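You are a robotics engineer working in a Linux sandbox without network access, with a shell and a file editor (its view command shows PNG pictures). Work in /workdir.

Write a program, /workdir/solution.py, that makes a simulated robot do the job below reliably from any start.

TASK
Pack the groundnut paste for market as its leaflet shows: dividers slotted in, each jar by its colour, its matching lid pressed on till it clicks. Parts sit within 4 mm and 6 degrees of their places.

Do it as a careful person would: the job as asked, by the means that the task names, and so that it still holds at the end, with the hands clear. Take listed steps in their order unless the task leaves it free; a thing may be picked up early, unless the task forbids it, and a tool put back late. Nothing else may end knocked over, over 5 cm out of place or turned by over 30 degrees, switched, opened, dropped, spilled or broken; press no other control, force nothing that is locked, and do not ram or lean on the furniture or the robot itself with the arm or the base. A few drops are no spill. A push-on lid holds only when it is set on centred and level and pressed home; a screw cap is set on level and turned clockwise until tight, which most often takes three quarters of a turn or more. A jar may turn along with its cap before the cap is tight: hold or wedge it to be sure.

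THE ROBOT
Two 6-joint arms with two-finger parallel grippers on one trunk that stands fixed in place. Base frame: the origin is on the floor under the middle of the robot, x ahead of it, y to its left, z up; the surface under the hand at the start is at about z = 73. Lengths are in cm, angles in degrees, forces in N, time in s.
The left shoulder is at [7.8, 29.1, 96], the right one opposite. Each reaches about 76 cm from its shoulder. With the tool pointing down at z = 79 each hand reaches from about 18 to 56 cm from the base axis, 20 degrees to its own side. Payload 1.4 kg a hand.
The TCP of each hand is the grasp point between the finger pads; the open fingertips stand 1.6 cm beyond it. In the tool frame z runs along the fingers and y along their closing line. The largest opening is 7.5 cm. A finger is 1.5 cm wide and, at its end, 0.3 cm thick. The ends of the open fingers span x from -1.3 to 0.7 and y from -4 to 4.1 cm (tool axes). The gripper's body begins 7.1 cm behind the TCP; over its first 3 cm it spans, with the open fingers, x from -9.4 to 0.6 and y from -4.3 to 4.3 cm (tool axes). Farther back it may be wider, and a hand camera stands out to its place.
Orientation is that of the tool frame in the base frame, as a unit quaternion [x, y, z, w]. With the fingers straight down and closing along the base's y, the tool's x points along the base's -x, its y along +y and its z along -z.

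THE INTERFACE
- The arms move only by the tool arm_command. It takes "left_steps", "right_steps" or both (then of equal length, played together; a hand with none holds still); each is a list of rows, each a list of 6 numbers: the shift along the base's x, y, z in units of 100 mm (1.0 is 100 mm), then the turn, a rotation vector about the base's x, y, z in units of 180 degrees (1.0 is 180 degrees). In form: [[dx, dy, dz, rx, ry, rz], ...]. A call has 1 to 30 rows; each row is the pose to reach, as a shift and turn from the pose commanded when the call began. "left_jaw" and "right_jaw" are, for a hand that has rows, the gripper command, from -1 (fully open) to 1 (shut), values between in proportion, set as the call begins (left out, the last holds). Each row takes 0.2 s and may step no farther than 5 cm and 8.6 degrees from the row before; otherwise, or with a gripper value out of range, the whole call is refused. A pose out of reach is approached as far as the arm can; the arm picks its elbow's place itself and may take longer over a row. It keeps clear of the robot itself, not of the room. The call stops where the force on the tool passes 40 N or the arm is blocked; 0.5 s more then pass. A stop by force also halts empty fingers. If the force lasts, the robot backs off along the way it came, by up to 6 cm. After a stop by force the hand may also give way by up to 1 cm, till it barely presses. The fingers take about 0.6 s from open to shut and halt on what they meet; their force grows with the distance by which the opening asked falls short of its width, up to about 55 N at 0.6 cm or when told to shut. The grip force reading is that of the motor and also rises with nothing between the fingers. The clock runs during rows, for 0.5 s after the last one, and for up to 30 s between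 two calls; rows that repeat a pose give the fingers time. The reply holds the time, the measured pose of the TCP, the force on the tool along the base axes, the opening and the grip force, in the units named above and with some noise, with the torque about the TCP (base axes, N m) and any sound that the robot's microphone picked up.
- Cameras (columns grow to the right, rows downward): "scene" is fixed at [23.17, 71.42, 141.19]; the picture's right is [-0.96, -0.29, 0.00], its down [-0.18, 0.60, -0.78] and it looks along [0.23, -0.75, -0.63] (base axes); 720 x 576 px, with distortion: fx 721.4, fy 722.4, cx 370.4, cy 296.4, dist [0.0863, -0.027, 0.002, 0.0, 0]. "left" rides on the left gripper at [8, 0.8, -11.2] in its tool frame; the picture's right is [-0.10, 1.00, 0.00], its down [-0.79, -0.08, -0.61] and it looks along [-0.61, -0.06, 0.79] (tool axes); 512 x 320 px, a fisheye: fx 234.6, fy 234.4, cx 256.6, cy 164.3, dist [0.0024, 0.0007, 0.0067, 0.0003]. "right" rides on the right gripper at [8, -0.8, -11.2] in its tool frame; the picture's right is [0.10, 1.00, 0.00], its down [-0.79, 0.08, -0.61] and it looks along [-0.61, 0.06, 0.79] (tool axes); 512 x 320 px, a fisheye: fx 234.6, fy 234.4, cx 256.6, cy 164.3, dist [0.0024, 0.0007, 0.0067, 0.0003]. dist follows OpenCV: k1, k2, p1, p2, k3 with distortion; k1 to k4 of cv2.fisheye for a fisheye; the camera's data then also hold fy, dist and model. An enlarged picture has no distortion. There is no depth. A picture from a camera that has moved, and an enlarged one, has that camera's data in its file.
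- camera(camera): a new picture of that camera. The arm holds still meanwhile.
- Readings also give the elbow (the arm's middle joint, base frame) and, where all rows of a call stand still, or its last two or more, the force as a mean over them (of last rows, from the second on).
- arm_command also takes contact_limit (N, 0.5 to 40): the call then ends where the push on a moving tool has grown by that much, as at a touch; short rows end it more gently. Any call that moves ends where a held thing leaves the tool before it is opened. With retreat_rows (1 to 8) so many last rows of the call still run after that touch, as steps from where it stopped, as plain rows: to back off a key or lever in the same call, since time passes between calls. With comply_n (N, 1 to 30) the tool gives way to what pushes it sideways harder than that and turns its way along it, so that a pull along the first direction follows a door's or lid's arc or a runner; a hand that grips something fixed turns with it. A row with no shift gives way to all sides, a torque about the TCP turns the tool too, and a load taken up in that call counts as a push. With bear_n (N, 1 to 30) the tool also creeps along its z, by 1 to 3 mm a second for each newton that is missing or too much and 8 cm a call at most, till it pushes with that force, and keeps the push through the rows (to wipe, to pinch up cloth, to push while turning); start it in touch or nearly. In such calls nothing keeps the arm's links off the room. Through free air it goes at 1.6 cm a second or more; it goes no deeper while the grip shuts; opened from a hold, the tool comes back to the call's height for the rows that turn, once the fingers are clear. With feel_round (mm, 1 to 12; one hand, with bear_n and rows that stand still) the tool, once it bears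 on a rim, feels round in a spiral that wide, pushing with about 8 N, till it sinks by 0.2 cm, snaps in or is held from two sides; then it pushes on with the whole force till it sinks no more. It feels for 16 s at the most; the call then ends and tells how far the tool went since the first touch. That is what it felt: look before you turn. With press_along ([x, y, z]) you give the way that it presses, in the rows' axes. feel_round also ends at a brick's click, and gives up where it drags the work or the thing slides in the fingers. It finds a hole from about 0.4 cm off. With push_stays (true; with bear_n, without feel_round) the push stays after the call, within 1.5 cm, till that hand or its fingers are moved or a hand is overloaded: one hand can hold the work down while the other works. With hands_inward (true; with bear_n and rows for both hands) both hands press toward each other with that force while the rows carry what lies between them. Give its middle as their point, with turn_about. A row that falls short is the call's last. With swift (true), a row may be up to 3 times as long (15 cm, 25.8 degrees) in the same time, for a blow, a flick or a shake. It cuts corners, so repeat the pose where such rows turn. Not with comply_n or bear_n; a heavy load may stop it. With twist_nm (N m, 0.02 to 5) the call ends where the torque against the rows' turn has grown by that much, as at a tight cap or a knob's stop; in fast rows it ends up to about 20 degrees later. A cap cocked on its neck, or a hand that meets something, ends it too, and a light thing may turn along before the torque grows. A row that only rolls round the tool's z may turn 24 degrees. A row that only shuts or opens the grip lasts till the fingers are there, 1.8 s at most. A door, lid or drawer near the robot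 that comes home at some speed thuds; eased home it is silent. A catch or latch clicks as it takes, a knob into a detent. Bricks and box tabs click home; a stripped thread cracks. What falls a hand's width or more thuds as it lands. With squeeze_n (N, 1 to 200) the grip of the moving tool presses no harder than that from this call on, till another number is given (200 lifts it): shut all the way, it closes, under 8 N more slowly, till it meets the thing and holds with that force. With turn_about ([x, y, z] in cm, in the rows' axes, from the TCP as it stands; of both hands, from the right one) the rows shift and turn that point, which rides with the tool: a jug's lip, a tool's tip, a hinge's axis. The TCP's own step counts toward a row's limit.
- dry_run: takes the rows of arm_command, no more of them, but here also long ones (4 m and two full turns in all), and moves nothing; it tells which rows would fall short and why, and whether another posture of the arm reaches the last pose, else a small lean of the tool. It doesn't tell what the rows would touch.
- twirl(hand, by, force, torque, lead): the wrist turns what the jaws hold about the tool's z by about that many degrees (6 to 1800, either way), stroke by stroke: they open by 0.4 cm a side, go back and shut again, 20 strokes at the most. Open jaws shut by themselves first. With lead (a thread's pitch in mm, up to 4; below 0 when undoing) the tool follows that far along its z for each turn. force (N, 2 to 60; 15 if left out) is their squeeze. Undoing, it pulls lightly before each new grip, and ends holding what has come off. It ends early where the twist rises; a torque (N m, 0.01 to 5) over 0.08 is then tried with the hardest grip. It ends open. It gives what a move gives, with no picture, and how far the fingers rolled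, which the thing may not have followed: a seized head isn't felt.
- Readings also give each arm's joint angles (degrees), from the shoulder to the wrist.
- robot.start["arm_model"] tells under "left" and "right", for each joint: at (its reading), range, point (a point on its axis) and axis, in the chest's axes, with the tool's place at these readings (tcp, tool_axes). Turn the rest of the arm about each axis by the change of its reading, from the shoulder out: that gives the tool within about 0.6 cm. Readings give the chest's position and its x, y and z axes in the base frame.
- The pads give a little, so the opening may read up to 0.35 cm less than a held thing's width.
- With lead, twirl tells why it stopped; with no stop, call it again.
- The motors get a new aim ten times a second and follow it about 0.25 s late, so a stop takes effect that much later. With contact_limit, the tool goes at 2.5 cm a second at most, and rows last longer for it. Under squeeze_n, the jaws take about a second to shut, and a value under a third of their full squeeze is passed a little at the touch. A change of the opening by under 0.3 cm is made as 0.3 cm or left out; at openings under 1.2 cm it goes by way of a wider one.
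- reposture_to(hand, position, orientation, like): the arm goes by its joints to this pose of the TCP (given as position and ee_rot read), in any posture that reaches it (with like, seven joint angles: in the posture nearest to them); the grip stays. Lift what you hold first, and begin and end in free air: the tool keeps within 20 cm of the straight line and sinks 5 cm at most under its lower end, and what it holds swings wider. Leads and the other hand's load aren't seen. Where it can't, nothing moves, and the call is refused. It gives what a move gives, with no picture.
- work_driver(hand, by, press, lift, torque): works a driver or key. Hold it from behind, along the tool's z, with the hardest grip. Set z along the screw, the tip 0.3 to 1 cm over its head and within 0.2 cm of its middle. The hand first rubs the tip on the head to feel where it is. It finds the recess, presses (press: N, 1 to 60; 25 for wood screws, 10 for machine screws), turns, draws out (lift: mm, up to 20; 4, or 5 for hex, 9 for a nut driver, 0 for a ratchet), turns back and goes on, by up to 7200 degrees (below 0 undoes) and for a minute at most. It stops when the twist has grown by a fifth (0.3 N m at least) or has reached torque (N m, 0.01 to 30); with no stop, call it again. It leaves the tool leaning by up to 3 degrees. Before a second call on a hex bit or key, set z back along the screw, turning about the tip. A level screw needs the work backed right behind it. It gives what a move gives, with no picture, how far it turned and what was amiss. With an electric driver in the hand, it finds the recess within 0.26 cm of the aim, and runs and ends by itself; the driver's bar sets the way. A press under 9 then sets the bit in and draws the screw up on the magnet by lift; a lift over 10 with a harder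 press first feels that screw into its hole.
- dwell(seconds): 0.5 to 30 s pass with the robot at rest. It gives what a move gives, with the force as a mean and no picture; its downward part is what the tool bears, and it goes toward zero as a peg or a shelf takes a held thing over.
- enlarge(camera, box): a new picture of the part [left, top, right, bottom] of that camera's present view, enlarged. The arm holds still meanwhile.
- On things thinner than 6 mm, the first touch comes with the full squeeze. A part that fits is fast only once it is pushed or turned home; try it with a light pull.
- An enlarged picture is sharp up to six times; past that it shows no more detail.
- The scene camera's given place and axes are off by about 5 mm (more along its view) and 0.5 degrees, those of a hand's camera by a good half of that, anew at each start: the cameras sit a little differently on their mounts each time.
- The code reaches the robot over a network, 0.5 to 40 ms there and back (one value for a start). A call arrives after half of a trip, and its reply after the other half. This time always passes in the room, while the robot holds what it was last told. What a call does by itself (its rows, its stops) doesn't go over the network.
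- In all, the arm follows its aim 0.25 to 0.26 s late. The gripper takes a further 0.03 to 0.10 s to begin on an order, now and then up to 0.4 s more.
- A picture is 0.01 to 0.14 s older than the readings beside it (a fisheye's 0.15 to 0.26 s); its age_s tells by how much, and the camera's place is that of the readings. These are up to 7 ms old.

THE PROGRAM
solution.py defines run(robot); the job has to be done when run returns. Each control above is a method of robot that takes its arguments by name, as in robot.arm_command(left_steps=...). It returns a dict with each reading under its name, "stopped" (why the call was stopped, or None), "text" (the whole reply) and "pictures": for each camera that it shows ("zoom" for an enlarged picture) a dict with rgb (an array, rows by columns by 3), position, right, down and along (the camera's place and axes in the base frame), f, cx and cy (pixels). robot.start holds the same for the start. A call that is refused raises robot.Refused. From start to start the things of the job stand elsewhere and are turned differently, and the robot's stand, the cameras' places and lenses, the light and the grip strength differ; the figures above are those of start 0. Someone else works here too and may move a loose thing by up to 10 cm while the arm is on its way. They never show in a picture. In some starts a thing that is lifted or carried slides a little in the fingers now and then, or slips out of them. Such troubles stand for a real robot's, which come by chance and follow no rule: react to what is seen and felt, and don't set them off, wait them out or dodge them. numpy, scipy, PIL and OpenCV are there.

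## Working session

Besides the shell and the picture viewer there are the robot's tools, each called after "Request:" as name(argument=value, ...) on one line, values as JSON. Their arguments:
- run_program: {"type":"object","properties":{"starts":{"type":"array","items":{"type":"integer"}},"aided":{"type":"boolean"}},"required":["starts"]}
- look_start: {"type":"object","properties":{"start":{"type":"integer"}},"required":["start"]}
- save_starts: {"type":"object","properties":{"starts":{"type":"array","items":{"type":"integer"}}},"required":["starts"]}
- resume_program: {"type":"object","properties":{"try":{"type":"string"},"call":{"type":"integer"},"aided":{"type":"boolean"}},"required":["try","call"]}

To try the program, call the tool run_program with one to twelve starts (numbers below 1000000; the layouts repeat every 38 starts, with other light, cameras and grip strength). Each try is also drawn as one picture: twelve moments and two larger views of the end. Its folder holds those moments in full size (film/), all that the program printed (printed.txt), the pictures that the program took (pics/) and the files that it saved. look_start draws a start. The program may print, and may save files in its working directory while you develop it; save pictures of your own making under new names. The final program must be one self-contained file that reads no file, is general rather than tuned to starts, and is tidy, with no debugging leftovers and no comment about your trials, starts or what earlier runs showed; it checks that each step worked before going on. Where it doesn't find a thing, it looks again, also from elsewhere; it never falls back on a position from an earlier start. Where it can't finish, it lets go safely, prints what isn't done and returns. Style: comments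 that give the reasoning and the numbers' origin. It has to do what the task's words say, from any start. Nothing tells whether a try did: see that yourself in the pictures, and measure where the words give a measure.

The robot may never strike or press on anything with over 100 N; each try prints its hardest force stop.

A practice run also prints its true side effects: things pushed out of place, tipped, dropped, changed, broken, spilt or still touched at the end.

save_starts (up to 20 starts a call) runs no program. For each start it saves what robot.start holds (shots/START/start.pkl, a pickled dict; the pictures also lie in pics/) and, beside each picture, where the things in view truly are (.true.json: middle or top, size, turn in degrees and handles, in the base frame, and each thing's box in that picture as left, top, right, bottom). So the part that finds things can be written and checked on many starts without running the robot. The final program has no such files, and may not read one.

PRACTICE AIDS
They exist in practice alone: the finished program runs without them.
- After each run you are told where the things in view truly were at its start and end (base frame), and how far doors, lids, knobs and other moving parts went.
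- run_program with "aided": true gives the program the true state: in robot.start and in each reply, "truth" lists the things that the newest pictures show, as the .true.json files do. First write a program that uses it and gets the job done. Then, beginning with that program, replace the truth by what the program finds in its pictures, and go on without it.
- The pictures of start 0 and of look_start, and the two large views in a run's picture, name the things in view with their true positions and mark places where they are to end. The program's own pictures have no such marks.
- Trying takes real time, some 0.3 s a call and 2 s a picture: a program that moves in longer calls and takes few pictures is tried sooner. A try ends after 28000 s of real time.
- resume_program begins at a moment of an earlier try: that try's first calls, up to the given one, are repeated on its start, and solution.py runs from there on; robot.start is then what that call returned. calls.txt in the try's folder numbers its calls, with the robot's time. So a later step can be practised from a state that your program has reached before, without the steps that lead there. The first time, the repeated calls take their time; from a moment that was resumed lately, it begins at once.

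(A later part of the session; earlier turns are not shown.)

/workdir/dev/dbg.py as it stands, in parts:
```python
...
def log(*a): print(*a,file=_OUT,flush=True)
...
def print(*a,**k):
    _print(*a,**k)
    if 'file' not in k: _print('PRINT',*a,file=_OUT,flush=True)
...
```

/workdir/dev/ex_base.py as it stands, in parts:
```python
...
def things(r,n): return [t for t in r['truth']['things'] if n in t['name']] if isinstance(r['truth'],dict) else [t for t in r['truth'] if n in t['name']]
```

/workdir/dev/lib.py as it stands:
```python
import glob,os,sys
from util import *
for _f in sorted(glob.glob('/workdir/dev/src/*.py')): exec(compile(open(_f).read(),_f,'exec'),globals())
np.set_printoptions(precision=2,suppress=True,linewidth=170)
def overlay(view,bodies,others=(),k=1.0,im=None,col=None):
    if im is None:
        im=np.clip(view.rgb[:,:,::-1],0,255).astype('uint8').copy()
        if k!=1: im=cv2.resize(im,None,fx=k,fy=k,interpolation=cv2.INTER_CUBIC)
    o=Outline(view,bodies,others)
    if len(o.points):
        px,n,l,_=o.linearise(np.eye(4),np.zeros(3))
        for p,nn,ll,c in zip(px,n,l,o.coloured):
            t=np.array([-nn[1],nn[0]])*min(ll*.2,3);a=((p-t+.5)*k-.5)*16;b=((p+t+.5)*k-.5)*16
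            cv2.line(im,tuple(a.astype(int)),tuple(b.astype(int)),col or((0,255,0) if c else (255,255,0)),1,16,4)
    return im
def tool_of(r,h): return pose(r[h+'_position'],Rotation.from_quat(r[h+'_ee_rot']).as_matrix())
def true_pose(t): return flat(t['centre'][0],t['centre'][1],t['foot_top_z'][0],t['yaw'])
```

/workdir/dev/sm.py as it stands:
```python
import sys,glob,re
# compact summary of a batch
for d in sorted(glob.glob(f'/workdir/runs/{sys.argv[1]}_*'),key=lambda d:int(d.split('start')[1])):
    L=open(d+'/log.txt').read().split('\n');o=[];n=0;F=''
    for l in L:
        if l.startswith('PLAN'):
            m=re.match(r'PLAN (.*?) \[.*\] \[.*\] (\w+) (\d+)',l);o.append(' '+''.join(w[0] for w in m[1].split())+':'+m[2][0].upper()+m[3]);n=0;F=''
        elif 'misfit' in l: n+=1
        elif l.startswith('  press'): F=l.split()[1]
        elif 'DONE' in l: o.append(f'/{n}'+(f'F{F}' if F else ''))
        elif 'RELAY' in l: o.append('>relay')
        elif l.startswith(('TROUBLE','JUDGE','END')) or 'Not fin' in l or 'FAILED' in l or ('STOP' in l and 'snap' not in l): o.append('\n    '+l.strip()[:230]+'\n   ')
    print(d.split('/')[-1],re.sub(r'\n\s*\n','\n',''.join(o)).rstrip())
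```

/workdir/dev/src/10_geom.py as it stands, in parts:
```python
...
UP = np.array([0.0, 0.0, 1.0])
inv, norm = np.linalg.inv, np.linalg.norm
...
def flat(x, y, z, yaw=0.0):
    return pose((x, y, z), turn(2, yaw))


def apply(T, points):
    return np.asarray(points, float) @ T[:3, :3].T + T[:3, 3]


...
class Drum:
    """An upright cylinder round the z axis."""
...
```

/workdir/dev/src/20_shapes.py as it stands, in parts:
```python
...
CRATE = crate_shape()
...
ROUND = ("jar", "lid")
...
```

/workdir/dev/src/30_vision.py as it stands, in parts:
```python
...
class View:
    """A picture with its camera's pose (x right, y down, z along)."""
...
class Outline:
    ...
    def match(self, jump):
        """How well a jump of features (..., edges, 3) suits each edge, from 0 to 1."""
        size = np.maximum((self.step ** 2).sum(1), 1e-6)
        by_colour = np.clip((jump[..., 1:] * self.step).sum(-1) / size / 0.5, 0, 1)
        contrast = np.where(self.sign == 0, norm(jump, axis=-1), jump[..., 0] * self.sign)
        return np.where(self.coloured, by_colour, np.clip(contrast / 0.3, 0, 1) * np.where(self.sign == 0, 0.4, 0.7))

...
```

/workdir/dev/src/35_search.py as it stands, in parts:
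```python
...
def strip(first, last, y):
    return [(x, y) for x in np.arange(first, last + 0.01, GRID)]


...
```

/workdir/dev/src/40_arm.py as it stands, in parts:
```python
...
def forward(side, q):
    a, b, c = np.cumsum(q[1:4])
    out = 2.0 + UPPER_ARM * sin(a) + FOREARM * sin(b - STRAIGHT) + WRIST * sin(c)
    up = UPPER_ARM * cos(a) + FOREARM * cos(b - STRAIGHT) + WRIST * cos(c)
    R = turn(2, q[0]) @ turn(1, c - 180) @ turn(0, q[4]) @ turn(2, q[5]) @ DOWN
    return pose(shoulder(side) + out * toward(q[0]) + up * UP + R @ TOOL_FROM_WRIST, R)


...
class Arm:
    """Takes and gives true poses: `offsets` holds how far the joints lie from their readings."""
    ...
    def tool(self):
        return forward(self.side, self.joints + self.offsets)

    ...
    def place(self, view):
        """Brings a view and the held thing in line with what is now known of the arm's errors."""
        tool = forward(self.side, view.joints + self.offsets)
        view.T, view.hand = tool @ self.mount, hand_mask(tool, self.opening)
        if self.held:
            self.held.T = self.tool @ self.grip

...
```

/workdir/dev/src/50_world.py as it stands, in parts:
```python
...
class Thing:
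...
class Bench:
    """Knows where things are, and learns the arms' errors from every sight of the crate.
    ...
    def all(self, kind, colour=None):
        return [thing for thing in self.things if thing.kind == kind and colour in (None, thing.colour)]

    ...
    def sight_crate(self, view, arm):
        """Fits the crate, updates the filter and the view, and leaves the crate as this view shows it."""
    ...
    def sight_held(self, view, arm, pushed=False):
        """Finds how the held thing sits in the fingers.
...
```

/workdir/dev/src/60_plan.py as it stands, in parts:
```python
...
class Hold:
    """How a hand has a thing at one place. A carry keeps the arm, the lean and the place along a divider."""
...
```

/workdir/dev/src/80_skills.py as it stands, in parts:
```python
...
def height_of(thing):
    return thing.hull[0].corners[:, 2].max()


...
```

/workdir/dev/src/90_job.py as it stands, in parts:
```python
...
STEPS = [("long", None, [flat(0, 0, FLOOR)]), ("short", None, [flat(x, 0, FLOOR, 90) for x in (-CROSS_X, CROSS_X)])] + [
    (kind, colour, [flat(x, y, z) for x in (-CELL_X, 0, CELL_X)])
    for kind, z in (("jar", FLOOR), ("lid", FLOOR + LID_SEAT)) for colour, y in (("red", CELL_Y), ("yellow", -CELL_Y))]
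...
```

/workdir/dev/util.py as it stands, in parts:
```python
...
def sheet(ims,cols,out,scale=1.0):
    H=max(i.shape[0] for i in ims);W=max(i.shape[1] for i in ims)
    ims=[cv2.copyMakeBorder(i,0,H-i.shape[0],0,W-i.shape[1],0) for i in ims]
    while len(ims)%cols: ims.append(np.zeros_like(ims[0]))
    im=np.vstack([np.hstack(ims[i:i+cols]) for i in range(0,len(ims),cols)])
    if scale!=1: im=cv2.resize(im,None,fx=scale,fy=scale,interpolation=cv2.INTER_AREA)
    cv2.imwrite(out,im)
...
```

```bash
cd /workdir/dev; cat > lg.py <<'E'
import sys,glob,re
# lg.py run_start from to : compact log between PLAN indices
d=sorted(glob.glob(f'/workdir/runs/{sys.argv[1]}'))[-1];L=open(d+'/log.txt').read().split('\n')
P=[i for i,l in enumerate(L) if l.startswith('PLAN')]+[len(L)]
a=int(sys.argv[2]);b=int(sys.argv[3]) if len(sys.argv)>3 else a;lim=int(sys.argv[4]) if len(sys.argv)>4 else 40
o=[];cur=''
def num(s): return ' '.join(f'{float(x):.2g}' if abs(float(x))<1 else f'{float(x):.1f}' for x in s.split()).replace('0.','.').replace('-0 ','0 ')
for l in L[P[a]:P[min(b+1,len(P)-1)]]:
    m=re.match(r'\s+\[(\d+)\] (.*) score (\S+) n (\d+) z (\S+) \[(.*)\]',l)
    if m:
        v=[float(x) for x in m[6].split()];big=max(map(abs,v[:3]))>.8 or max(map(abs,v[3:]))>.3
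        cur+=f"[{m[1]}]{''.join(w[0] for w in m[2].split())}{m[2][-1] if m[2][-1].isdigit() else ''} {m[3][1:]}/{m[4]}"+(f"({num(m[6])})" if big else '')+' '
    elif l.startswith('PRINT T'): pass
    else:
        o.append(cur+re.sub(r'\[([-\d. ]+)\]',lambda m:'['+num(m[1])+']',l.strip()).replace('misfit ','')[:170]);cur=''
print('\n'.join(o[:lim]))
E
python3 sm.py 025 | grep -v "^    TROUBLE"; python3 lg.py 025_start1 0 1;  python3 lg.py 025_start0 2 2
```

```text
025_start0  ld:L26/5 sd:L19/6 sd:L12
    SOUND/STOP ['heard: thud'] None 371.7 call 192
    PRINT Not finished: the crate is not where it was.
    JUDGE 0
    END calls 222 clock 423.5 real 544 cpu 81
025_start1  ld:R12/9 sd:R12
    PRINT Not finished: row 1 steps farther than a row can; nothing moved.
    JUDGE 0
    END calls 138 clock 273.8 real 374 cpu 61
025_start2  ld:R37
    PRINT Not finished: a long divider could not be packed.
    JUDGE 0
    END calls 121 clock 235.2 real 329 cpu 60
025_start3  ld:L12/12 sd:L12/11 sd:L12/6 rj:L12/6 rj:L19/6 rj:L26/7 yj:L19/5 yj:L19/6 yj:L32/5 rl:L19/6F25 rl:R26/5F15 rl:R19/6F25 yl:L41/6F20 yl:R12/6F15 yl:R12/7F20
    JUDGE 15  l1/-1 s1/-1 s1/-1 j2/-1 j2/-1 j1/-1 j1/-1 j2/-1 j4/-1! l2/-1 l2/-1 l1/-1 l4/-1! l2/-1 l1/-1
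    END calls 692 clock 1286.8 real 1364 cpu 153
025_start5  ld:L12/5 sd:L12/6 sd:L12/6 rj:L12
    rj:L12/9 rj:L12/6 rj:L26/6 yj:L32
    yj:L32
    yj:L26
    yj:L26
    yj:L26
    yj:L32
    PRINT Not finished: a yellow jar could not be packed.
    JUDGE 6  l1/-1 s0/-1 s0/-1 j1/-1 j3/-1 j2/-1
    END calls 388 clock 706.5 real 753 cpu 112
025_start21  ld:R19/5 sd:L12
    PRINT Not finished: a short divider could not be packed.
    JUDGE 1  l1/-1
    END calls 203 clock 408.8 real 532 cpu 78
PLAN long divider [38.7 -7.0] [0 0] right 12 0.0 76 1.1 call 46
[11]r .79/474(.29 -.02 .23 -.45 .12 .05) [12]ld .93/124 [13]ld .87/118 take miss [.08 -.13 -.08]
grip 0.53
[14]hld .83/66 [15]c0 .78/599 [16]hld .34/31 [-.05 .35 9.4 -.05 .2 9.6] 1.3 TRUE [-.2 .3 9.4] tilt 1 dz 0.2 EST [-.07 .23 9.5] 65
[17]c0 .77/568 [18]hld .37/36 [.01 0 6.1 .01 -.01 6.1] 0.2 TRUE [-.1 0 6.0] tilt 0 dz 0.1 EST [.01 0 6.1] 68
[19]c0 .77/532 [20]hld .39/39 [.03 -.25 4.3 .03 -.37 4.4] 0.4 TRUE [-.1 -.3 4.3] tilt 0 dz -0.0 EST [.02 -.3 4.4] 71
[21]c0 .77/542 [22]hld .37/32 [-.29 .01 4.8 -.29 -.02 4.9] 0.2 TRUE [-.3 0 4.9] tilt 0 dz 0.1 EST [-.29 -.01 4.9] 74
[23]c0 .79/506 [24]hld .38/34 [-.56 -.06 3.6 -.56 -.01 3.3] 0.9 TRUE [-.6 0 3.5] tilt 1 dz 0.5 EST [-.53 -.04 3.4] 77
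[25]c0 .77/538 [26]hld .38/37 [.01 -.39 4.5 .01 -.31 4.6] 0.4 TRUE [-.1 -.4 4.6] tilt 0 dz 0.1 EST [0 -.34 4.6] 81
[27]c0 .78/534 [28]hld .41/36 [-.26 -.21 4.5 -.26 -.16 4.5] 0.1 TRUE [-.3 -.2 4.6] tilt 1 dz 0.2 EST [-.26 -.19 4.5] 84
[29]c0 .78/512 [30]hld .38/33 [.11 -.05 3.0 .11 .01 3.1] 0.4 TRUE [.1 0 3.1] tilt 1 dz 0.1 EST [.1 -.01 3.1] 87
[31]c0 .75/417 [32]hld .83/63 [-.04 .02 -.24 -.04 .03 -.06] 0.5 TRUE [-.1 0 -.1] tilt 0 dz 0.1 EST [-.06 .03 -.15] 90
[33]c0 .78/507 [34]ld .84/98 DONE long divider [.02 .08 -.16 .02 .01 -.09] 192.4
PLAN short divider [3.1 -4.8] [-3.3 0] right 12 -2.6 76 1.1 call 95
[35]r .79/392 [36]yj .81/64(-.04 -.01 0 .71 .53 .04) [37]sd .85/87 [38]sd .80/79 take miss [.02 -.21 -.2]
grip 0.53
[39]hsd .75/37 [40]c0 .85/697(0 .21 -.25 .01 -.32 -.09) [41]hsd .55/27 [-.06 .69 9.2 -.06 .97 9.5] 1.4 TRUE [-.2 .8 9.3] tilt 1 dz 0.2 EST [-.1 .81 9.4] 114
[42]c0 .88/633 [43]hsd .52/28 [.2 -.13 6.1 .2 -.18 6.1] 0.8 TRUE [.1 -.2 6.1] tilt 1 dz -0.0 EST [.19 -.13 6.1] 117
[44]c0 .88/595 [45]hsd .59/29 [-.12 .01 4.4 -.12 .04 4.3] 0.7 TRUE [-.1 0 4.3] tilt 1 dz 0.1 EST [-.1 .04 4.4] 120
[46]c0 .88/550(.14 .13 -.52 -.4 -.11 .01) [47]hsd .60/27 [.12 -.06 3.1 .12 .08 3.0] 0.9 TRUE [.14 0 3.0] tilt 1 dz 0.3 EST [.14 .03 3.0] 123
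[48]c0 .89/508(.27 .02 -.41 -.98 -.37 -0) [49]hsd .76/21(-.12 -6.3 .05 -.02 .02 -.01) [.31 .04 .36 .27 .08 1.5] 4.8 TRUE [.04 0 .6] tilt 2 dz 0.4 EST [.14 .09 .9] 126
[50]c0 .90/505(.35 .09 -.35 .39 .23 -.04) [51]hsd .81/21(-.11 -5.0 -.09 -.02 .02 -0) [.41 .05 .34 .3 .06 2.0] 7.2 TRUE [-.06 -.1 .7] tilt 4 dz 0.9 EST [.13 .04 1.2] 129
[52]c0 .85/409(.27 .09 -.12 .69 .36 -.06) [53]hsd .85/21(-.03 -1.3 -.02 -.01 -.03 -0) [.09 -.01 .04 .08 0 .69] 2.8 TRUE [-.06 0 .1] tilt 2 dz 0.4 EST [0 -.01 .36] 132
PRINT Not finished: row 1 steps farther than a row can; nothing moved.
JUDGE 0
END calls 138 clock 273.8 real 374 cpu 61

PLAN short divider [33.4 .52] [-3.3 0] left 12 -2.6 -72 1.0 call 117
[49]r .78/328(-.1 .04 -1.0 .27 -.3 -.05) [50]sd .89/86 [51]sd .78/80 take miss [-.07 .04 -.1]
grip 0.51
[52]hsd .66/23 [53]c0 .85/698(.03 .1 -.11 -.15 .45 -.07) [54]hsd .61/26 [.02 -.68 9.1 .02 -.87 9.4] 1.4 TRUE [-.14 -.8 9.3] tilt 1 dz 0.2 EST [-.01 -.75 9.3] 135
[55]c0 .87/589 [56]hsd .58/24 [.16 -.07 6.2 .16 -.03 6.3] 0.3 TRUE [.04 -.1 6.3] tilt 0 dz -0.0 EST [.16 -.06 6.2] 138
[57]c0 .89/569 [58]hsd .63/24 [-.05 .08 4.5 -.05 .08 4.4] 0.4 TRUE [-.16 0 4.5] tilt 1 dz 0.2 EST [-.05 .07 4.4] 141
[59]c0 .88/564 [60]hsd .67/25 [-.31 .13 3.6 -.31 .14 3.3] 1.4 TRUE [-.36 .09 3.5] tilt 2 dz 0.4 EST [-.26 .13 3.4] 144
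[61]c0 .88/553 [62]hsd .63/24 [-.09 .17 4.4 -.09 .24 4.3] 0.4 TRUE [-.16 .2 4.4] tilt 1 dz 0.2 EST [-.09 .19 4.4] 148
[63]c0 .88/507(-.15 -.07 -.06 -.38 .28 .02) [64]hsd .57/19 [.1 -.08 2.7 .09 -.01 2.4] 1.2 TRUE [.04 0 2.6] tilt 2 dz 0.4 EST [.13 -.06 2.6] 151
[65]c0 .85/492(-.09 -.04 -.22 -.66 .36 -.04) [66]hsd .70/14(-.16 -7.9 -.06 -.02 -.04 -.01) [.5 -.08 .34 .4 -.03 2.0] 7.0 TRUE [.14 -.1 .8] tilt 1 dz 0.3 EST [.23 -.08 1.1] 154
[67]c0 .89/501(-.14 .47 -.19 .4 .04 -.01) [68]hsd .63/21(.03 1.3 -.03 .01 .01 0) [.25 .02 1.6 .25 .07 1.9] 1.4 TRUE [.04 0 1.6] tilt 6 dz 1.3 EST [.21 .03 1.8] 157
[69]c0 .88/462(-.09 .24 -.23 .86 -.09 -.04) [70]hsd .62/19 [.25 -.01 1.2 .24 .05 1.7] 2.0 TRUE [.04 0 1.2] tilt 5 dz 1.1 EST [.19 .01 1.4] 160
[71]c1 .87/503(4.1 3.0 -.32 -.26 .26 1.3) [72]hsd .59/18 [.35 -.13 1.5 .34 -.04 1.9] 3.1 TRUE [.19 -.09 2.8] tilt 9 dz 1.9 EST [.29 0 1.7] 164
[73]c0 .35/203(.46 .37 -1.8 -.09 .21 .08) TROUBLE the crate is not where it was [('hover', 1488), ('lower', 1494), ('look', 1473), ('sight_crate', 967)] call 167
SOUND/STOP ['heard: thud'] None 371.7 call 192
[74]sc .39/408(-1.5 -1.6 -1.4 .54 .47 -1.6) [75]sc .38/397(-1.6 -.95 -1.1 2.4 -4.2 -1.6) [76]sc .56/374(-4.3 4.9 -1.6 1.0 -.74 -2.9) [77]sc .46/321(-5.1 1.8 -2.2 .15 .95 -3.1) [78]c0 .28/160(.03 -.18 3.5 5.7 1.4 .22) PRINT Not finished: the crate is not where it was.
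JUDGE 0
END calls 222 clock 423.5 real 544 cpu 81
```

```bash
cd /workdir/dev; sed -n '131,136p' ../runs/025_start1/calls.txt | cut -c1-420; python3 lg.py 025_start2 0 0 4; python3 lg.py 025_start21 1 1 14 | cut -c1-200;  python3 lg.py 025_start5 3 3;  python3 lg.py 025_start5 7 8
```

```text
131 260.2 s arm_command
132 260.3 s enlarge
133 266.9 s arm_command
134 269.9 s arm_command
135 270.6 s arm_command
136 270.6 s camera
PLAN long divider [45.5 -8.4] [0 0] right 37 0.0 92 3.0 call 44
[11]r .80/448(.02 .01 -.18 .14 .44 .01) [12]ld .92/114 [13]ld .85/110 take miss [-.01 -.15 -.14]
grip 0.51
[14]hld .65/53 [15]c0 .74/464 [16]hld .37/26 [-.17 .42 9.2 -.17 .2 9.4] 1.3 TRUE [-.09 .3 9.3] tilt 1 dz 0.4 EST [-.18 .27 9.3] 62
PLAN short divider [25.4 4.6] [-3.3 0] left 12 -2.6 -94 1.1 call 83
[29]r .81/383(-.02 .26 -.66 .21 -.58 .01) [30]sd .93/87 [31]sd .93/89 take miss [-.04 -.08 -.02]
grip 0.53
[32]hsd .68/29 [33]c0 .87/664 [34]hsd .42/17 [-.24 -.24 8.6 -.25 -.49 8.8] 1.2 TRUE [-.36 -.32 8.7] tilt 1 dz 0.3 EST [-.28 -.35 8.7] 101
[35]c0 .88/642 [36]hsd .41/20 [-.17 .13 6.0 -.17 .16 5.9] 0.6 TRUE [-.2 .1 6.0] tilt 1 dz 0.1 EST [-.16 .14 6.0] 104
[37]c0 .89/593 [38]hsd .53/23(.87 6.0 -.06 -.46 .11 -.23) [-.56 .12 4.7 -.62 .15 3.4] 5.8 TRUE [.1 .12 4.5] tilt 0 dz -0.0 EST [-.41 .14 4.0] 107
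[39]c0 .88/647 [40]hsd .41/18 [.03 -.08 4.5 .03 -.11 4.6] 0.4 TRUE [.54 -.24 5.0] tilt 4 dz 0.8 EST [.02 -.09 4.5] 110
[41]c0 .87/539 [42]hsd .46/14(.56 4.0 .05 .89 -.15 .75) [.14 .05 3.8 .06 .18 2.4] 6.1 TRUE [.01 .01 2.9] tilt 1 dz 0.4 EST [.29 .1 3.1] 113
[43]c0 .86/578(-.04 -.02 .18 -.55 .57 0) [44]hsd .50/11(2.2 14.9 -.07 .27 -.02 1.3) [.55 -.33 6.8 .08 -.36 3.3] 15.2 TRUE [.45 -.45 4.3] tilt 7 dz 1.7 EST [.79 -.34 5.0] 117
[45]c0 .71/498(.1 -.03 -.28 -.67 .5 -.03) [46]hsd .51/12 [.43 -.06 4.7 .43 .01 4.7] 0.1 TRUE [.27 -.15 3.9] tilt 23 dz 4.9 EST [.43 -.02 4.7] 121
[47]c0 .71/471(.06 -.07 -.12 -.46 .28 .02) [48]hsd .64/14 [.2 .09 4.6 .2 .11 4.6] 0.1 TRUE [.01 .01 3.9] tilt 23 dz 4.8 EST [.2 .1 4.6] 124
[49]c1 .65/401(.12 -.05 -.69 -1.3 .58 -0) [50]hsd .58/8 [.21 .12 3.0 .2 .23 2.4] 2.6 TRUE [.26 -.05 2.0] tilt 19 dz 4.2 EST [.28 .15 2.7] 127
[51]c0 .64/391 [52]hsd .53/4(-.35 -2.1 0 0 .01 -0) TROUBLE the short divider is not seen in the fingers [('slot_in', 1540), ('past_notch', 1524), ('look', 1474), ('sight_held', 1002)] call 130
[53]c0 .85/599(-.11 -.27 .08 -1.2 .93 .2) [54]hsd .45/10 [1.5 -.66 8.6 1.5 -.69 8.8] 1.0 TRUE [1.4 -.77 7.8] tilt 17 dz 3.7 EST [1.5 -.68 8.7] 135
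PLAN red jar [56.8 34.9] [6.6 3.3] left 12 0.0 -4 0.7 call 154
[65]rj .50/141(.03 .01 0 .76 -.17 .1) [66]rj .47/70(.16 -.1 0 .62 .58 -.07) [67]yj .51/63(.04 -.03 0 .96 -.13 .06) [68]yj .49/94(-.03 0 0 .78 .57 -.03) [69]rj .11/37(.06 .08 0 2.3 -.72 .2) TROUBLE the red jar is not where it was [('pack', 1694), ('advance', 1653), ('take', 1385), ('sight', 986)] call 161
places red jar 1.7x3(46,29) 1.2x2(36,36) 0.6x1(63,34)
PLAN yellow jar [63.6 25.1] [-6.6 -3.3] left 32 0.0 -5 1.6 call 297
[136]yj .40/115 TROUBLE the yellow jar is not where it was [('pack', 1694), ('advance', 1653), ('take', 1373), ('sight', 986)] call 300
places yellow jar 3.1x4(38,28) 2.9x4(48,37) 0.8x3(64,25)
PLAN yellow jar [63.6 24.7] [-6.6 -3.3] left 32 0.0 -5 1.6 call 317
[137]yj .41/113 TROUBLE the yellow jar is not where it was [('pack', 1694), ('advance', 1653), ('take', 1373), ('sight', 986)] call 322
places yellow jar 1.4x2(48,37) 1.1x2(37,28) 0.6x2(63,25)
```

```bash
cd /workdir/dev; python3 - <<'E'
import cv2,numpy as np
from util import *
L=[('2',16),('2',18),('21',36),('21',38),('5',65),('5',69),('5',136),('5',137)]
sheet([cv2.imread(f'../runs/025_start{s}/f{n:04d}.jpg') for s,n in L],4,'v/a.png',.85)
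E
python3 lg.py 025_start2 0 0 7 | tail -3
```

```text
[17]c0 .73/471 [18]hld .26/16 [-.19 .14 6.2 -.19 .13 6.2] 0.3 TRUE [-.1 .2 6.2] tilt 1 dz 0.2 EST [-.19 .12 6.2] 65
[19]c0 .73/484 [20]hld .21/14 TROUBLE the long divider is not seen in the fingers [('hover', 1488), ('lower', 1494), ('look', 1474), ('sight_held', 1002)] call 68
[21]c0 .73/460 [22]hld .37/29 [0 .11 9.4 0 -.01 9.4] 1.0 TRUE [.1 .1 9.4] tilt 1 dz 0.2 EST [0 .02 9.4] 73
```

View /workdir/dev/v/a.png

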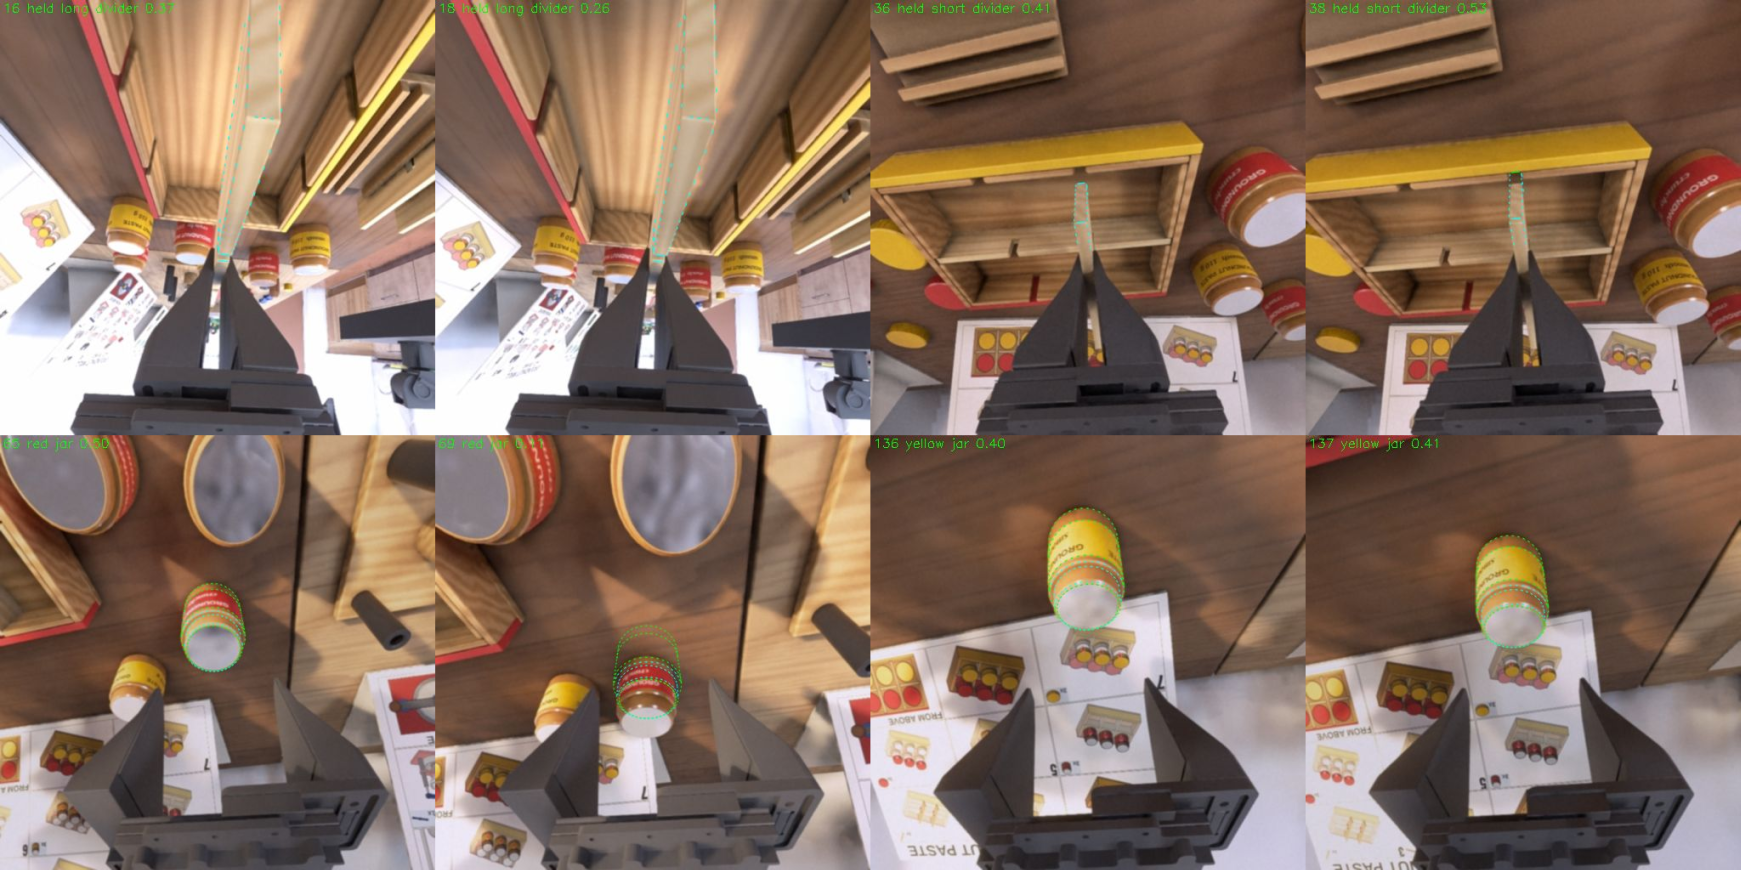

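```bash
cd /workdir/dev; python3 - <<'E'
import glob,re
for f in sorted(glob.glob('/workdir/runs/02[45]_*/log.txt')):
    for l in open(f):
        m=re.match(r'\s+\[(\d+)\] (held .*(jar|lid)) score (\S+) n (\d+) z (\S+) \[(.*)\]',l)
        if m:
            v=[float(x) for x in m[7].split()]
            if max(map(abs,v[:3]))>1.5 or max(map(abs,v[3:]))>.15 or float(m[4])<.35: print(f.split('/')[3],l.strip())
E
python3 lg.py 025_start3 9 10 | cut -c1-190; python3 lg.py 025_start3 12 12 | cut -c1-190
```

```text
024_start21 [158] held yellow jar score 0.64 n 93 z 3.8 [ 0.87  0.92 -0.   -0.07  0.07 -0.16]
025_start3 [229] held red lid score 0.73 n 43 z 0.5 [-0.7  -1.55  0.   -0.02 -0.01  0.  ]
025_start3 [252] held red lid score 0.81 n 37 z 0.6 [ 1.51 -1.9  -0.   -0.01 -0.   -0.01]
025_start3 [282] held yellow lid score 0.53 n 25 z 1.0 [-0.19 -0.05  0.   -0.01  0.04 -0.17]
025_start3 [314] held yellow lid score 0.85 n 46 z 0.6 [ 1.81 -1.91 -0.   -0.02 -0.   -0.01]
PLAN red lid [31.9 -16.1] [-6.6 3.3] left 19 0.0 -61 0.5 call 428
[209]rl .88/59 [210]yl .87/52(-.06 .02 0 -.21 -.38 -.08) [211]yl .81/63(-.04 -.06 0 -.24 .33 -.17) [212]rl .90/58 [213]rl .83/53 take miss [-.02 .22 -.32]
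[214]rl .87/56 take miss [-.1 .35 -.53]
[215]rl .83/54 take miss [-.11 .4 -.46]
grip 5.33
[216]hrl .93/51 [217]c0 .74/161(.06 .41 -.06 -.02 .54 -.32) [218]hrl .89/49 [219]rj .29/77 [.79 -.18 6.2 .79 -.18 6.2] 1.0 TRUE [.72 -.25 6.5] tilt 1 dz 0.1 EST [.78 -.19 6.2] 451
[220]c0 .73/146(-.04 .28 -.15 .03 .31 -.26) [221]hrl .85/49 [222]rj .29/77 [.42 -.01 4.7 .42 -.01 4.7] 0.6 TRUE [.41 -.07 4.8] tilt 1 dz 0.1 EST [.42 -.02 4.7] 454
[223]c0 .66/131 [224]hrl .73/47 [225]rj .30/52 [.01 .07 2.1 .01 .07 2.1] 0.3 TRUE [.1 .01 2.4] tilt 1 dz 0.1 EST [.01 .07 2.1] 457
[226]c0 .64/107 [227]hrl .83/48 [-.05 .11 .36 -.05 .11 .36] 0.4 TRUE [-.01 .1 .55] tilt 1 dz 0.1 EST [-.06 .11 .36] 460
press 5 [-2.1, 0.7, 3.2]
press 10 [-0.1, 0.0, 8.2]
press 15 [3.2, -1.6, 13.5]
press 20 [1.8, -0.8, 17.9]
SOUND/STOP ['heard: snap'] None 853.6 call 465
press 25 [2.3, -1.2, 20.5]
[228]c0 .58/106 [229]hrl .73/43(-.7 -1.6 0 -.02 -.01 0) [.24 .14 -.16 .24 .14 -.16] 1.4 TRUE [.06 -.05 -.05] tilt 0 dz 0.0 EST [.24 .12 -.16] 468
[230]c0 .56/114 [231]hrl .79/37(-.56 -1.2 .01 -.01 -.01 -0) [.09 -.04 -.14 .09 -.04 -.14] 1.2 TRUE [-.04 -.16 -.05] tilt 0 dz 0.0 EST [.08 -.05 -.14] 472
[232]c0 .73/166 [233]rl .73/50 DONE red lid [.08 -.11 -.08 .08 -.11 -.08] 871.5
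PLAN red lid [53.7 -17.0] [0 3.3] right 26 0.0 15 1.1 call 476
[234]rl .94/64(.05 -.06 0 -.09 1.4 -.31) [235]yl .79/32(.12 .09 0 .04 .97 -.09) [236]yl .89/63(-.05 -.05 0 .52 .48 -.26) [237]rl .94/65 [238]rl .88/61 take miss [-.06 -.14 -.14]
grip 5.35
[239]hrl .90/49 [240]c0 .79/190 [241]hrl .83/47 [242]rj .54/104 [.06 .01 6.6 .06 .01 6.6] 1.3 TRUE [.2 .01 6.8] tilt 1 dz 0.1 EST [.07 -.01 6.6] 495
[243]c0 .71/190 [244]hrl .85/48 [245]rj .44/75 [.06 -.28 3.8 .06 -.28 3.8] 0.6 TRUE [.23 -.39 4.0] tilt 1 dz 0.1 EST [.06 -.27 3.8] 498
[246]c0 .65/164 [247]hrl .70/46 [248]rj .41/55 [.01 .03 2.0 .01 .03 2.0] 0.5 TRUE [.1 .01 2.2] tilt 1 dz -0.0 EST [.01 .02 2.0] 501
[249]c0 .63/167 [250]hrl .90/50(.68 -.86 0 .02 .01 0) [-.01 .12 .52 -.01 .12 .52] 1.7 TRUE [0 0 .75] tilt 1 dz -0.0 EST [.01 .1 .52] 504
press 5 [-3.3, -3.5, 3.9]
press 10 [-7.1, -5.2, 7.2]
SOUND/STOP ['heard: snap'] None 934.8 call 507
press 15 [3.9, 2.0, 13.3]
[251]c0 .63/178 [252]hrl .81/37(1.5 -1.9 0 -.01 0 -.01) [.12 -.13 -.18 .12 -.13 -.18] 1.9 TRUE [.29 -.27 -.05] tilt 0 dz 0.1 EST [.14 -.14 -.18] 510
[253]c0 .65/176 [254]rl .81/51 DONE red lid [.14 -.13 -.21 .14 -.13 -.21] 944.6
PLAN yellow lid [32.8 -28.0] [-6.6 -3.3] left 41 0.0 -75 2.4 call 557
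[279]yl .72/50(-.16 0 0 -.28 -.1 .78) [280]yl .63/51 [281]yl .54/38 take miss [.04 .12 .04]
grip 5.37
[282]hyl .53/25 [283]c0 .78/420(-.06 -.54 .36 .38 -.06 .28) [284]hyl .51/25 [285]yj .50/92 [.32 -.42 6.0 .32 -.42 6.0] 0.6 TRUE [.33 -.38 6.0] tilt 0 dz -0.0 EST [.32 -.41 6.0] 576
[286]c0 .82/472 [287]hyl .53/26 [288]yj .49/92 [.2 .07 5.0 .2 .07 5.0] 0.7 TRUE [.19 .11 5.0] tilt 1 dz 0.2 EST [.2 .06 5.0] 579
[289]c0 .77/439 [290]hyl .50/24 [291]yj .42/68 [.12 .13 2.2 .12 .13 2.2] 0.2 TRUE [.09 .11 2.4] tilt 1 dz 0.1 EST [.12 .13 2.2] 582
[292]c0 .75/411 [293]hyl .67/44 [-.05 -.09 .07 -.05 -.09 .07] 0.2 TRUE [0 0 .25] tilt 1 dz 0.1 EST [-.05 -.09 .07] 585
press 5 [0.6, 0.2, 3.3]
press 10 [1.5, -0.5, 6.6]
press 15 [-1.0, 1.0, 11.8]
SOUND/STOP ['heard: snap'] None 1094.0 call 589
press 20 [1.3, -1.0, 15.6]
[294]c0 .74/410 [295]hyl .55/31(-.55 -1.1 0 .01 -.01 .03) [-.09 -.19 -.01 -.09 -.19 -.01] 0.1 TRUE [-.16 -.38 -.05] tilt 0 dz 0.0 EST [-.09 -.19 -.01] 592
[296]c0 .75/429 [297]hyl .55/33 [.15 .01 -.01 .15 .01 -.01] 0.3 TRUE [.12 -.06 -.05] tilt 0 dz 0.0 EST [.15 .01 -.01] 596
[298]c0 .79/457 [299]yl .55/43 DONE yellow lid [.17 .03 -.04 .17 .03 -.04] 1111.3
```

```bash
cd /workdir/dev; cat util.py | head -30; cat > off.py <<'E'
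from lib import *
import pickle,json
def note(*a):
    if len(a)>1 and isinstance(a[1],Fit): FITS.append((a[0],a[1]))
import lib;lib.note=note;FITS=[]
SEATS=[s for x in STEPS for s in x[2]]
def pic(run,n,name='zoom'):
    p=json.load(open(f'{run}/pics/{n:03d}_{name}.json'));p['rgb']=cv2.imread(f'{run}/pics/{n:03d}_{name}.png')[:,:,::-1];return p
def load(path):
    d=pickle.load(open(path,'rb'));b=Bench.__new__(Bench);b.state=d['state'];b.cov=d['cov'];b.zone=d['zone'];b.arms=[]
    b.things=[Thing(k,T,c) for k,T,c,_,_ in d['things']];b.crate=b.all('crate')[0]
    for t,(_,_,_,c,s) in zip(b.things,d['things']): t.carrier=None if c is None else b.things[c];t.seat=None if s is None else SEATS[s]
    for i,(name,x) in enumerate(zip(('left','right'),d['arms'])):
        a=Arm.__new__(Arm);a.name=name;a.side=1-2*i;a.offsets=b.state[6*i:6*i+6];(a.rest,a.unsure,a.mount,a.given_mount,h,a.grip,ho)=x
        a.joints=a.rest;a.opening=7.5;a.held=None if h is None else b.things[h];a.hold=ho and Hold(ho[0],(a,ho[1],ho[2]),ho[3]);b.arms.append(a)
    if 'arm' not in d: return b
    a=b.arms[d['arm']=='right'];a.joints=d['joints'];a.opening=d['opening']
    v=View(pic(os.path.dirname(path),d['n']));v.joints=d['joints'];a.place(v)
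    return b,a,v,d
def looks(pat,who=None):
    for f in sorted(glob.glob(f'/workdir/runs/{pat}/L*.pkl'),key=lambda f:(os.path.dirname(f),int(f.split('/L')[-1][:-4]))):
        d=pickle.load(open(f,'rb'))
        if who is None or who(d): yield f
def held_kind(d):
    h=d['arms'][d['arm']=='right'][4];return None if h is None else d['things'][h][0]
def true_of(d,kind,p):
    return min((t for t in d['truth'] if kind in t['name'] and 'rack' not in t['name']),key=lambda t:norm(t['centre']-p),default=None)
def true_crate(d):
    t=true_of(d,'crate',np.zeros(3));return t and flat(*t['centre'][:2],t['foot_top_z'][0],t['yaw'])
E
cat > e1.py <<'E'
from off import *
print([(t['name'],t['size']) for t in pickle.load(open('/workdir/runs/025_start3/L451.pkl','rb'))['truth']][-3:])
rows={}
for f in list(looks('025_start3',lambda d:held_kind(d) in ROUND and d['who'][0]=='look'))[::2]:
    b,a,v,d=load(f);b.sight_crate(v,a);th=a.held;g=a.grip.copy();h=height_of(th)/2
    for R in ((2.75,2.72,2.69) if th.kind=='lid' else (2.7,)):
        if th.kind=='lid': th.solids=[Drum(R,(0,1.6),th.colour,bevel=(.05,.1))]
        a.grip=g;a.place(v)
        for _ in range(2): b.sight_held(v,a)
        e=apply(inv(b.crate.T)@th.T,h*UP)-apply(inv(true_crate(d)),true_of(d,th.kind,apply(th.T,h*UP))['centre'])
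        e=b.crate.T[:3,:3]@e;y=a.tool[:3,1];rows.setdefault((th.kind,R),[]).append([e@np.cross(y,UP),e@y,e[2],FITS[-1][1].score])
for k,r in rows.items(): print(k,len(r),np.mean(r,0),np.std(r,0))
E
time python3 e1.py
```

```text
import json,pickle,numpy as np,cv2
def truth(s):
    T={}
    for c in ['scene','left','right']:
        for t in json.load(open(f'/workdir/shots/{s}/pics/000_{c}.true.json'))['things']:
            T[(t['name'],tuple(t['centre']))]=t
    return list(T.values())
def start(s): return pickle.load(open(f'/workdir/shots/{s}/start.pkl','rb'))
def loadpic(f):
    d=json.load(open(f.replace('.png','.json')))
    d={k:(np.array(v) if isinstance(v,list) else v) for k,v in d.items()}
    d['rgb']=cv2.imread(f)[:,:,::-1].copy(); return d
def sheet(ims,cols,out,scale=1.0):
    H=max(i.shape[0] for i in ims);W=max(i.shape[1] for i in ims)
    ims=[cv2.copyMakeBorder(i,0,H-i.shape[0],0,W-i.shape[1],0) for i in ims]
    while len(ims)%cols: ims.append(np.zeros_like(ims[0]))
    im=np.vstack([np.hstack(ims[i:i+cols]) for i in range(0,len(ims),cols)])
    if scale!=1: im=cv2.resize(im,None,fx=scale,fy=scale,interpolation=cv2.INTER_AREA)
    cv2.imwrite(out,im)
def plot(series,size=(520,380),title='',eq=False):
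    """series: list of (x,y,colour,line?)"""
    W,H=size;im=np.full((H,W,3),255,np.uint8)
    X=np.concatenate([np.asarray(s[0],float) for s in series]);Y=np.concatenate([np.asarray(s[1],float) for s in series])
    x0,x1,y0,y1=X.min(),X.max()+1e-9,Y.min(),Y.max()+1e-9
    f=lambda x,y:(int(45+(x-x0)/(x1-x0)*(W-60)),int(H-25-(y-y0)/(y1-y0)*(H-50)))
    for t in np.linspace(0,1,5):
        x=x0+t*(x1-x0);y=y0+t*(y1-y0)
        cv2.line(im,f(x,y0),f(x,y1),(225,)*3);cv2.line(im,f(x0,y),f(x1,y),(225,)*3)
        cv2.putText(im,'%.2f'%x,(f(x,y0)[0]-18,H-8),0,.4,(0,0,0));cv2.putText(im,'%.2f'%y,(0,f(x0,y)[1]),0,.4,(0,0,0))
    for s in series:
[('jar lid', [5.5, 5.5, 1.6]), ('jar lid', [5.5, 5.5, 1.6]), ('jar lid', [5.5, 5.5, 1.6])]Traceback (most recent call last):
  File "/workdir/dev/e1.py", line 5, in <module>
    b,a,v,d=load(f);b.sight_crate(v,a);th=a.held;g=a.grip.copy();h=height_of(th)/2
                    ~~~~~~~~~~~~~^^^^^
  File "/workdir/dev/src/50_world.py", line 84, in sight_crate
    raise Lost(self.crate)
lib.Lost: the crate is not where it was

real	0m1.800s
user	0m1.782s
sys	0m0.144s
```

```bash
cd /workdir/dev; ls ../runs/025_start3/pics | grep zoom.png | sed -n '20,26p' | tr '\n' ' '; ls ../runs/025_start3 | grep '^L' | sort -V | sed -n '8,14p' | tr '\n' ' '; ls ../runs/025_start3/pics | wc -l; cat ../runs/025_start3/pics/$(ls ../runs/025_start3/pics | grep zoom.json | sed -n '22p') | tr -d ' \n' | cut -c1-500
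```

```text
115_zoom.png 118_zoom.png 122_zoom.png 127_zoom.png 132_zoom.png 135_zoom.png 139_zoom.png L75.pkl L79.pkl L82.pkl L86.pkl L89.pkl L92.pkl L95.pkl 396
{"position":[48.88,11.82,86.68],"right":[0.9943,-0.1024,0.0272],"down":[-0.0872,-0.645,0.7592],"along":[-0.0603,-0.7573,-0.6502],"f":276.5,"cx":257.3,"cy":326.1,"age_s":0.224}
```

```bash
cd /workdir/dev; cat > e0.py <<'E'
from off import *
f=list(looks('025_start3',lambda d:held_kind(d) in ROUND and d['who'][0]=='look'))[0]
b,a,v,d=load(f);print(f,d['who'],a.name,v.T[:3,3],pic(os.path.dirname(f),d['n'])['position'],v.size,v.f,v.centre)
print(pic(os.path.dirname(f),d['n']).keys())
print(open('/workdir/runs/025_start3/pics/%03d_zoom.json'%d['n']).read().replace('\n','').replace(' ',''))
cv2.imwrite('v/a.png',overlay(v,[(b.crate.T,CRATE)]))
E
python3 e0.py
```

```text
/workdir/runs/025_start3/L222.pkl ('look', 'arrive', 'stand_in') left [45.52 18.07 97.7 ] [35.29, -0.68, 91.36] [512 512] [276.5 276.5] [257.3 326.1]
dict_keys(['position', 'right', 'down', 'along', 'f', 'cx', 'cy', 'age_s', 'rgb'])
{"position":[35.29,-0.68,91.36],"right":[0.0953,0.9952,-0.0226],"down":[0.6318,-0.043,0.774],"along":[0.7693,-0.0881,-0.6329],"f":276.5,"cx":257.3,"cy":326.1,"age_s":0.241}
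```

View /workdir/dev/v/a.png

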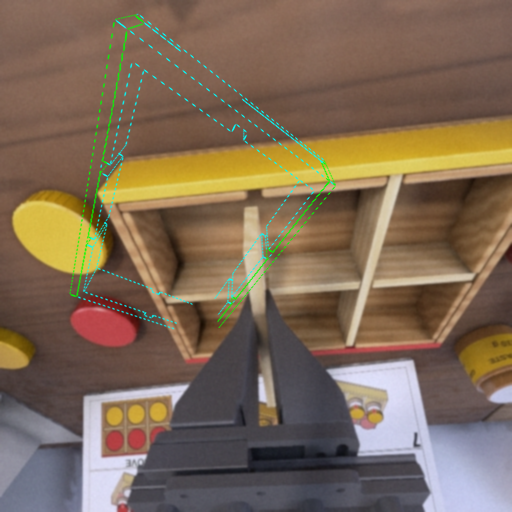

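```bash
cd /workdir/dev; python3 - <<'E'
s=open('off.py').read()
s=s.replace('''def pic(run,n,name='zoom'):
    p=json.load(open(f'{run}/pics/{n:03d}_{name}.json'));p['rgb']=cv2.imread(f'{run}/pics/{n:03d}_{name}.png')[:,:,::-1];return p''','''_P={}
def pic(run,at):
    if run not in _P: _P[run]=[(f,json.load(open(f))) for f in glob.glob(f'{run}/pics/*_zoom.json')]
    f,p=min(_P[run],key=lambda e:norm(e[1]['position']-at));return dict(p,rgb=cv2.imread(f[:-4]+'png')[:,:,::-1])''')
s=s.replace("pic(os.path.dirname(path),d['n'])","pic(os.path.dirname(path),(forward(a.side,a.joints)@a.given_mount)[:3,3])")
open('off.py','w').write(s)
E
time python3 e1.py
```

```text
[('jar lid', [5.5, 5.5, 1.6]), ('jar lid', [5.5, 5.5, 1.6]), ('jar lid', [5.5, 5.5, 1.6])]
('jar', 2.7) 18 [ 0.02 -0.04  0.09  0.57] [0.07 0.08 0.06 0.03]
('lid', 2.75) 18 [ 0.15  0.01 -0.1   0.75] [0.06 0.04 0.1  0.13]
('lid', 2.72) 18 [ 0.07  0.   -0.04  0.76] [0.07 0.04 0.08 0.1 ]
('lid', 2.69) 18 [-0.03 -0.    0.04  0.75] [0.08 0.04 0.07 0.1 ]
real	0m30.300s
user	0m30.174s
sys	0m0.586s
```

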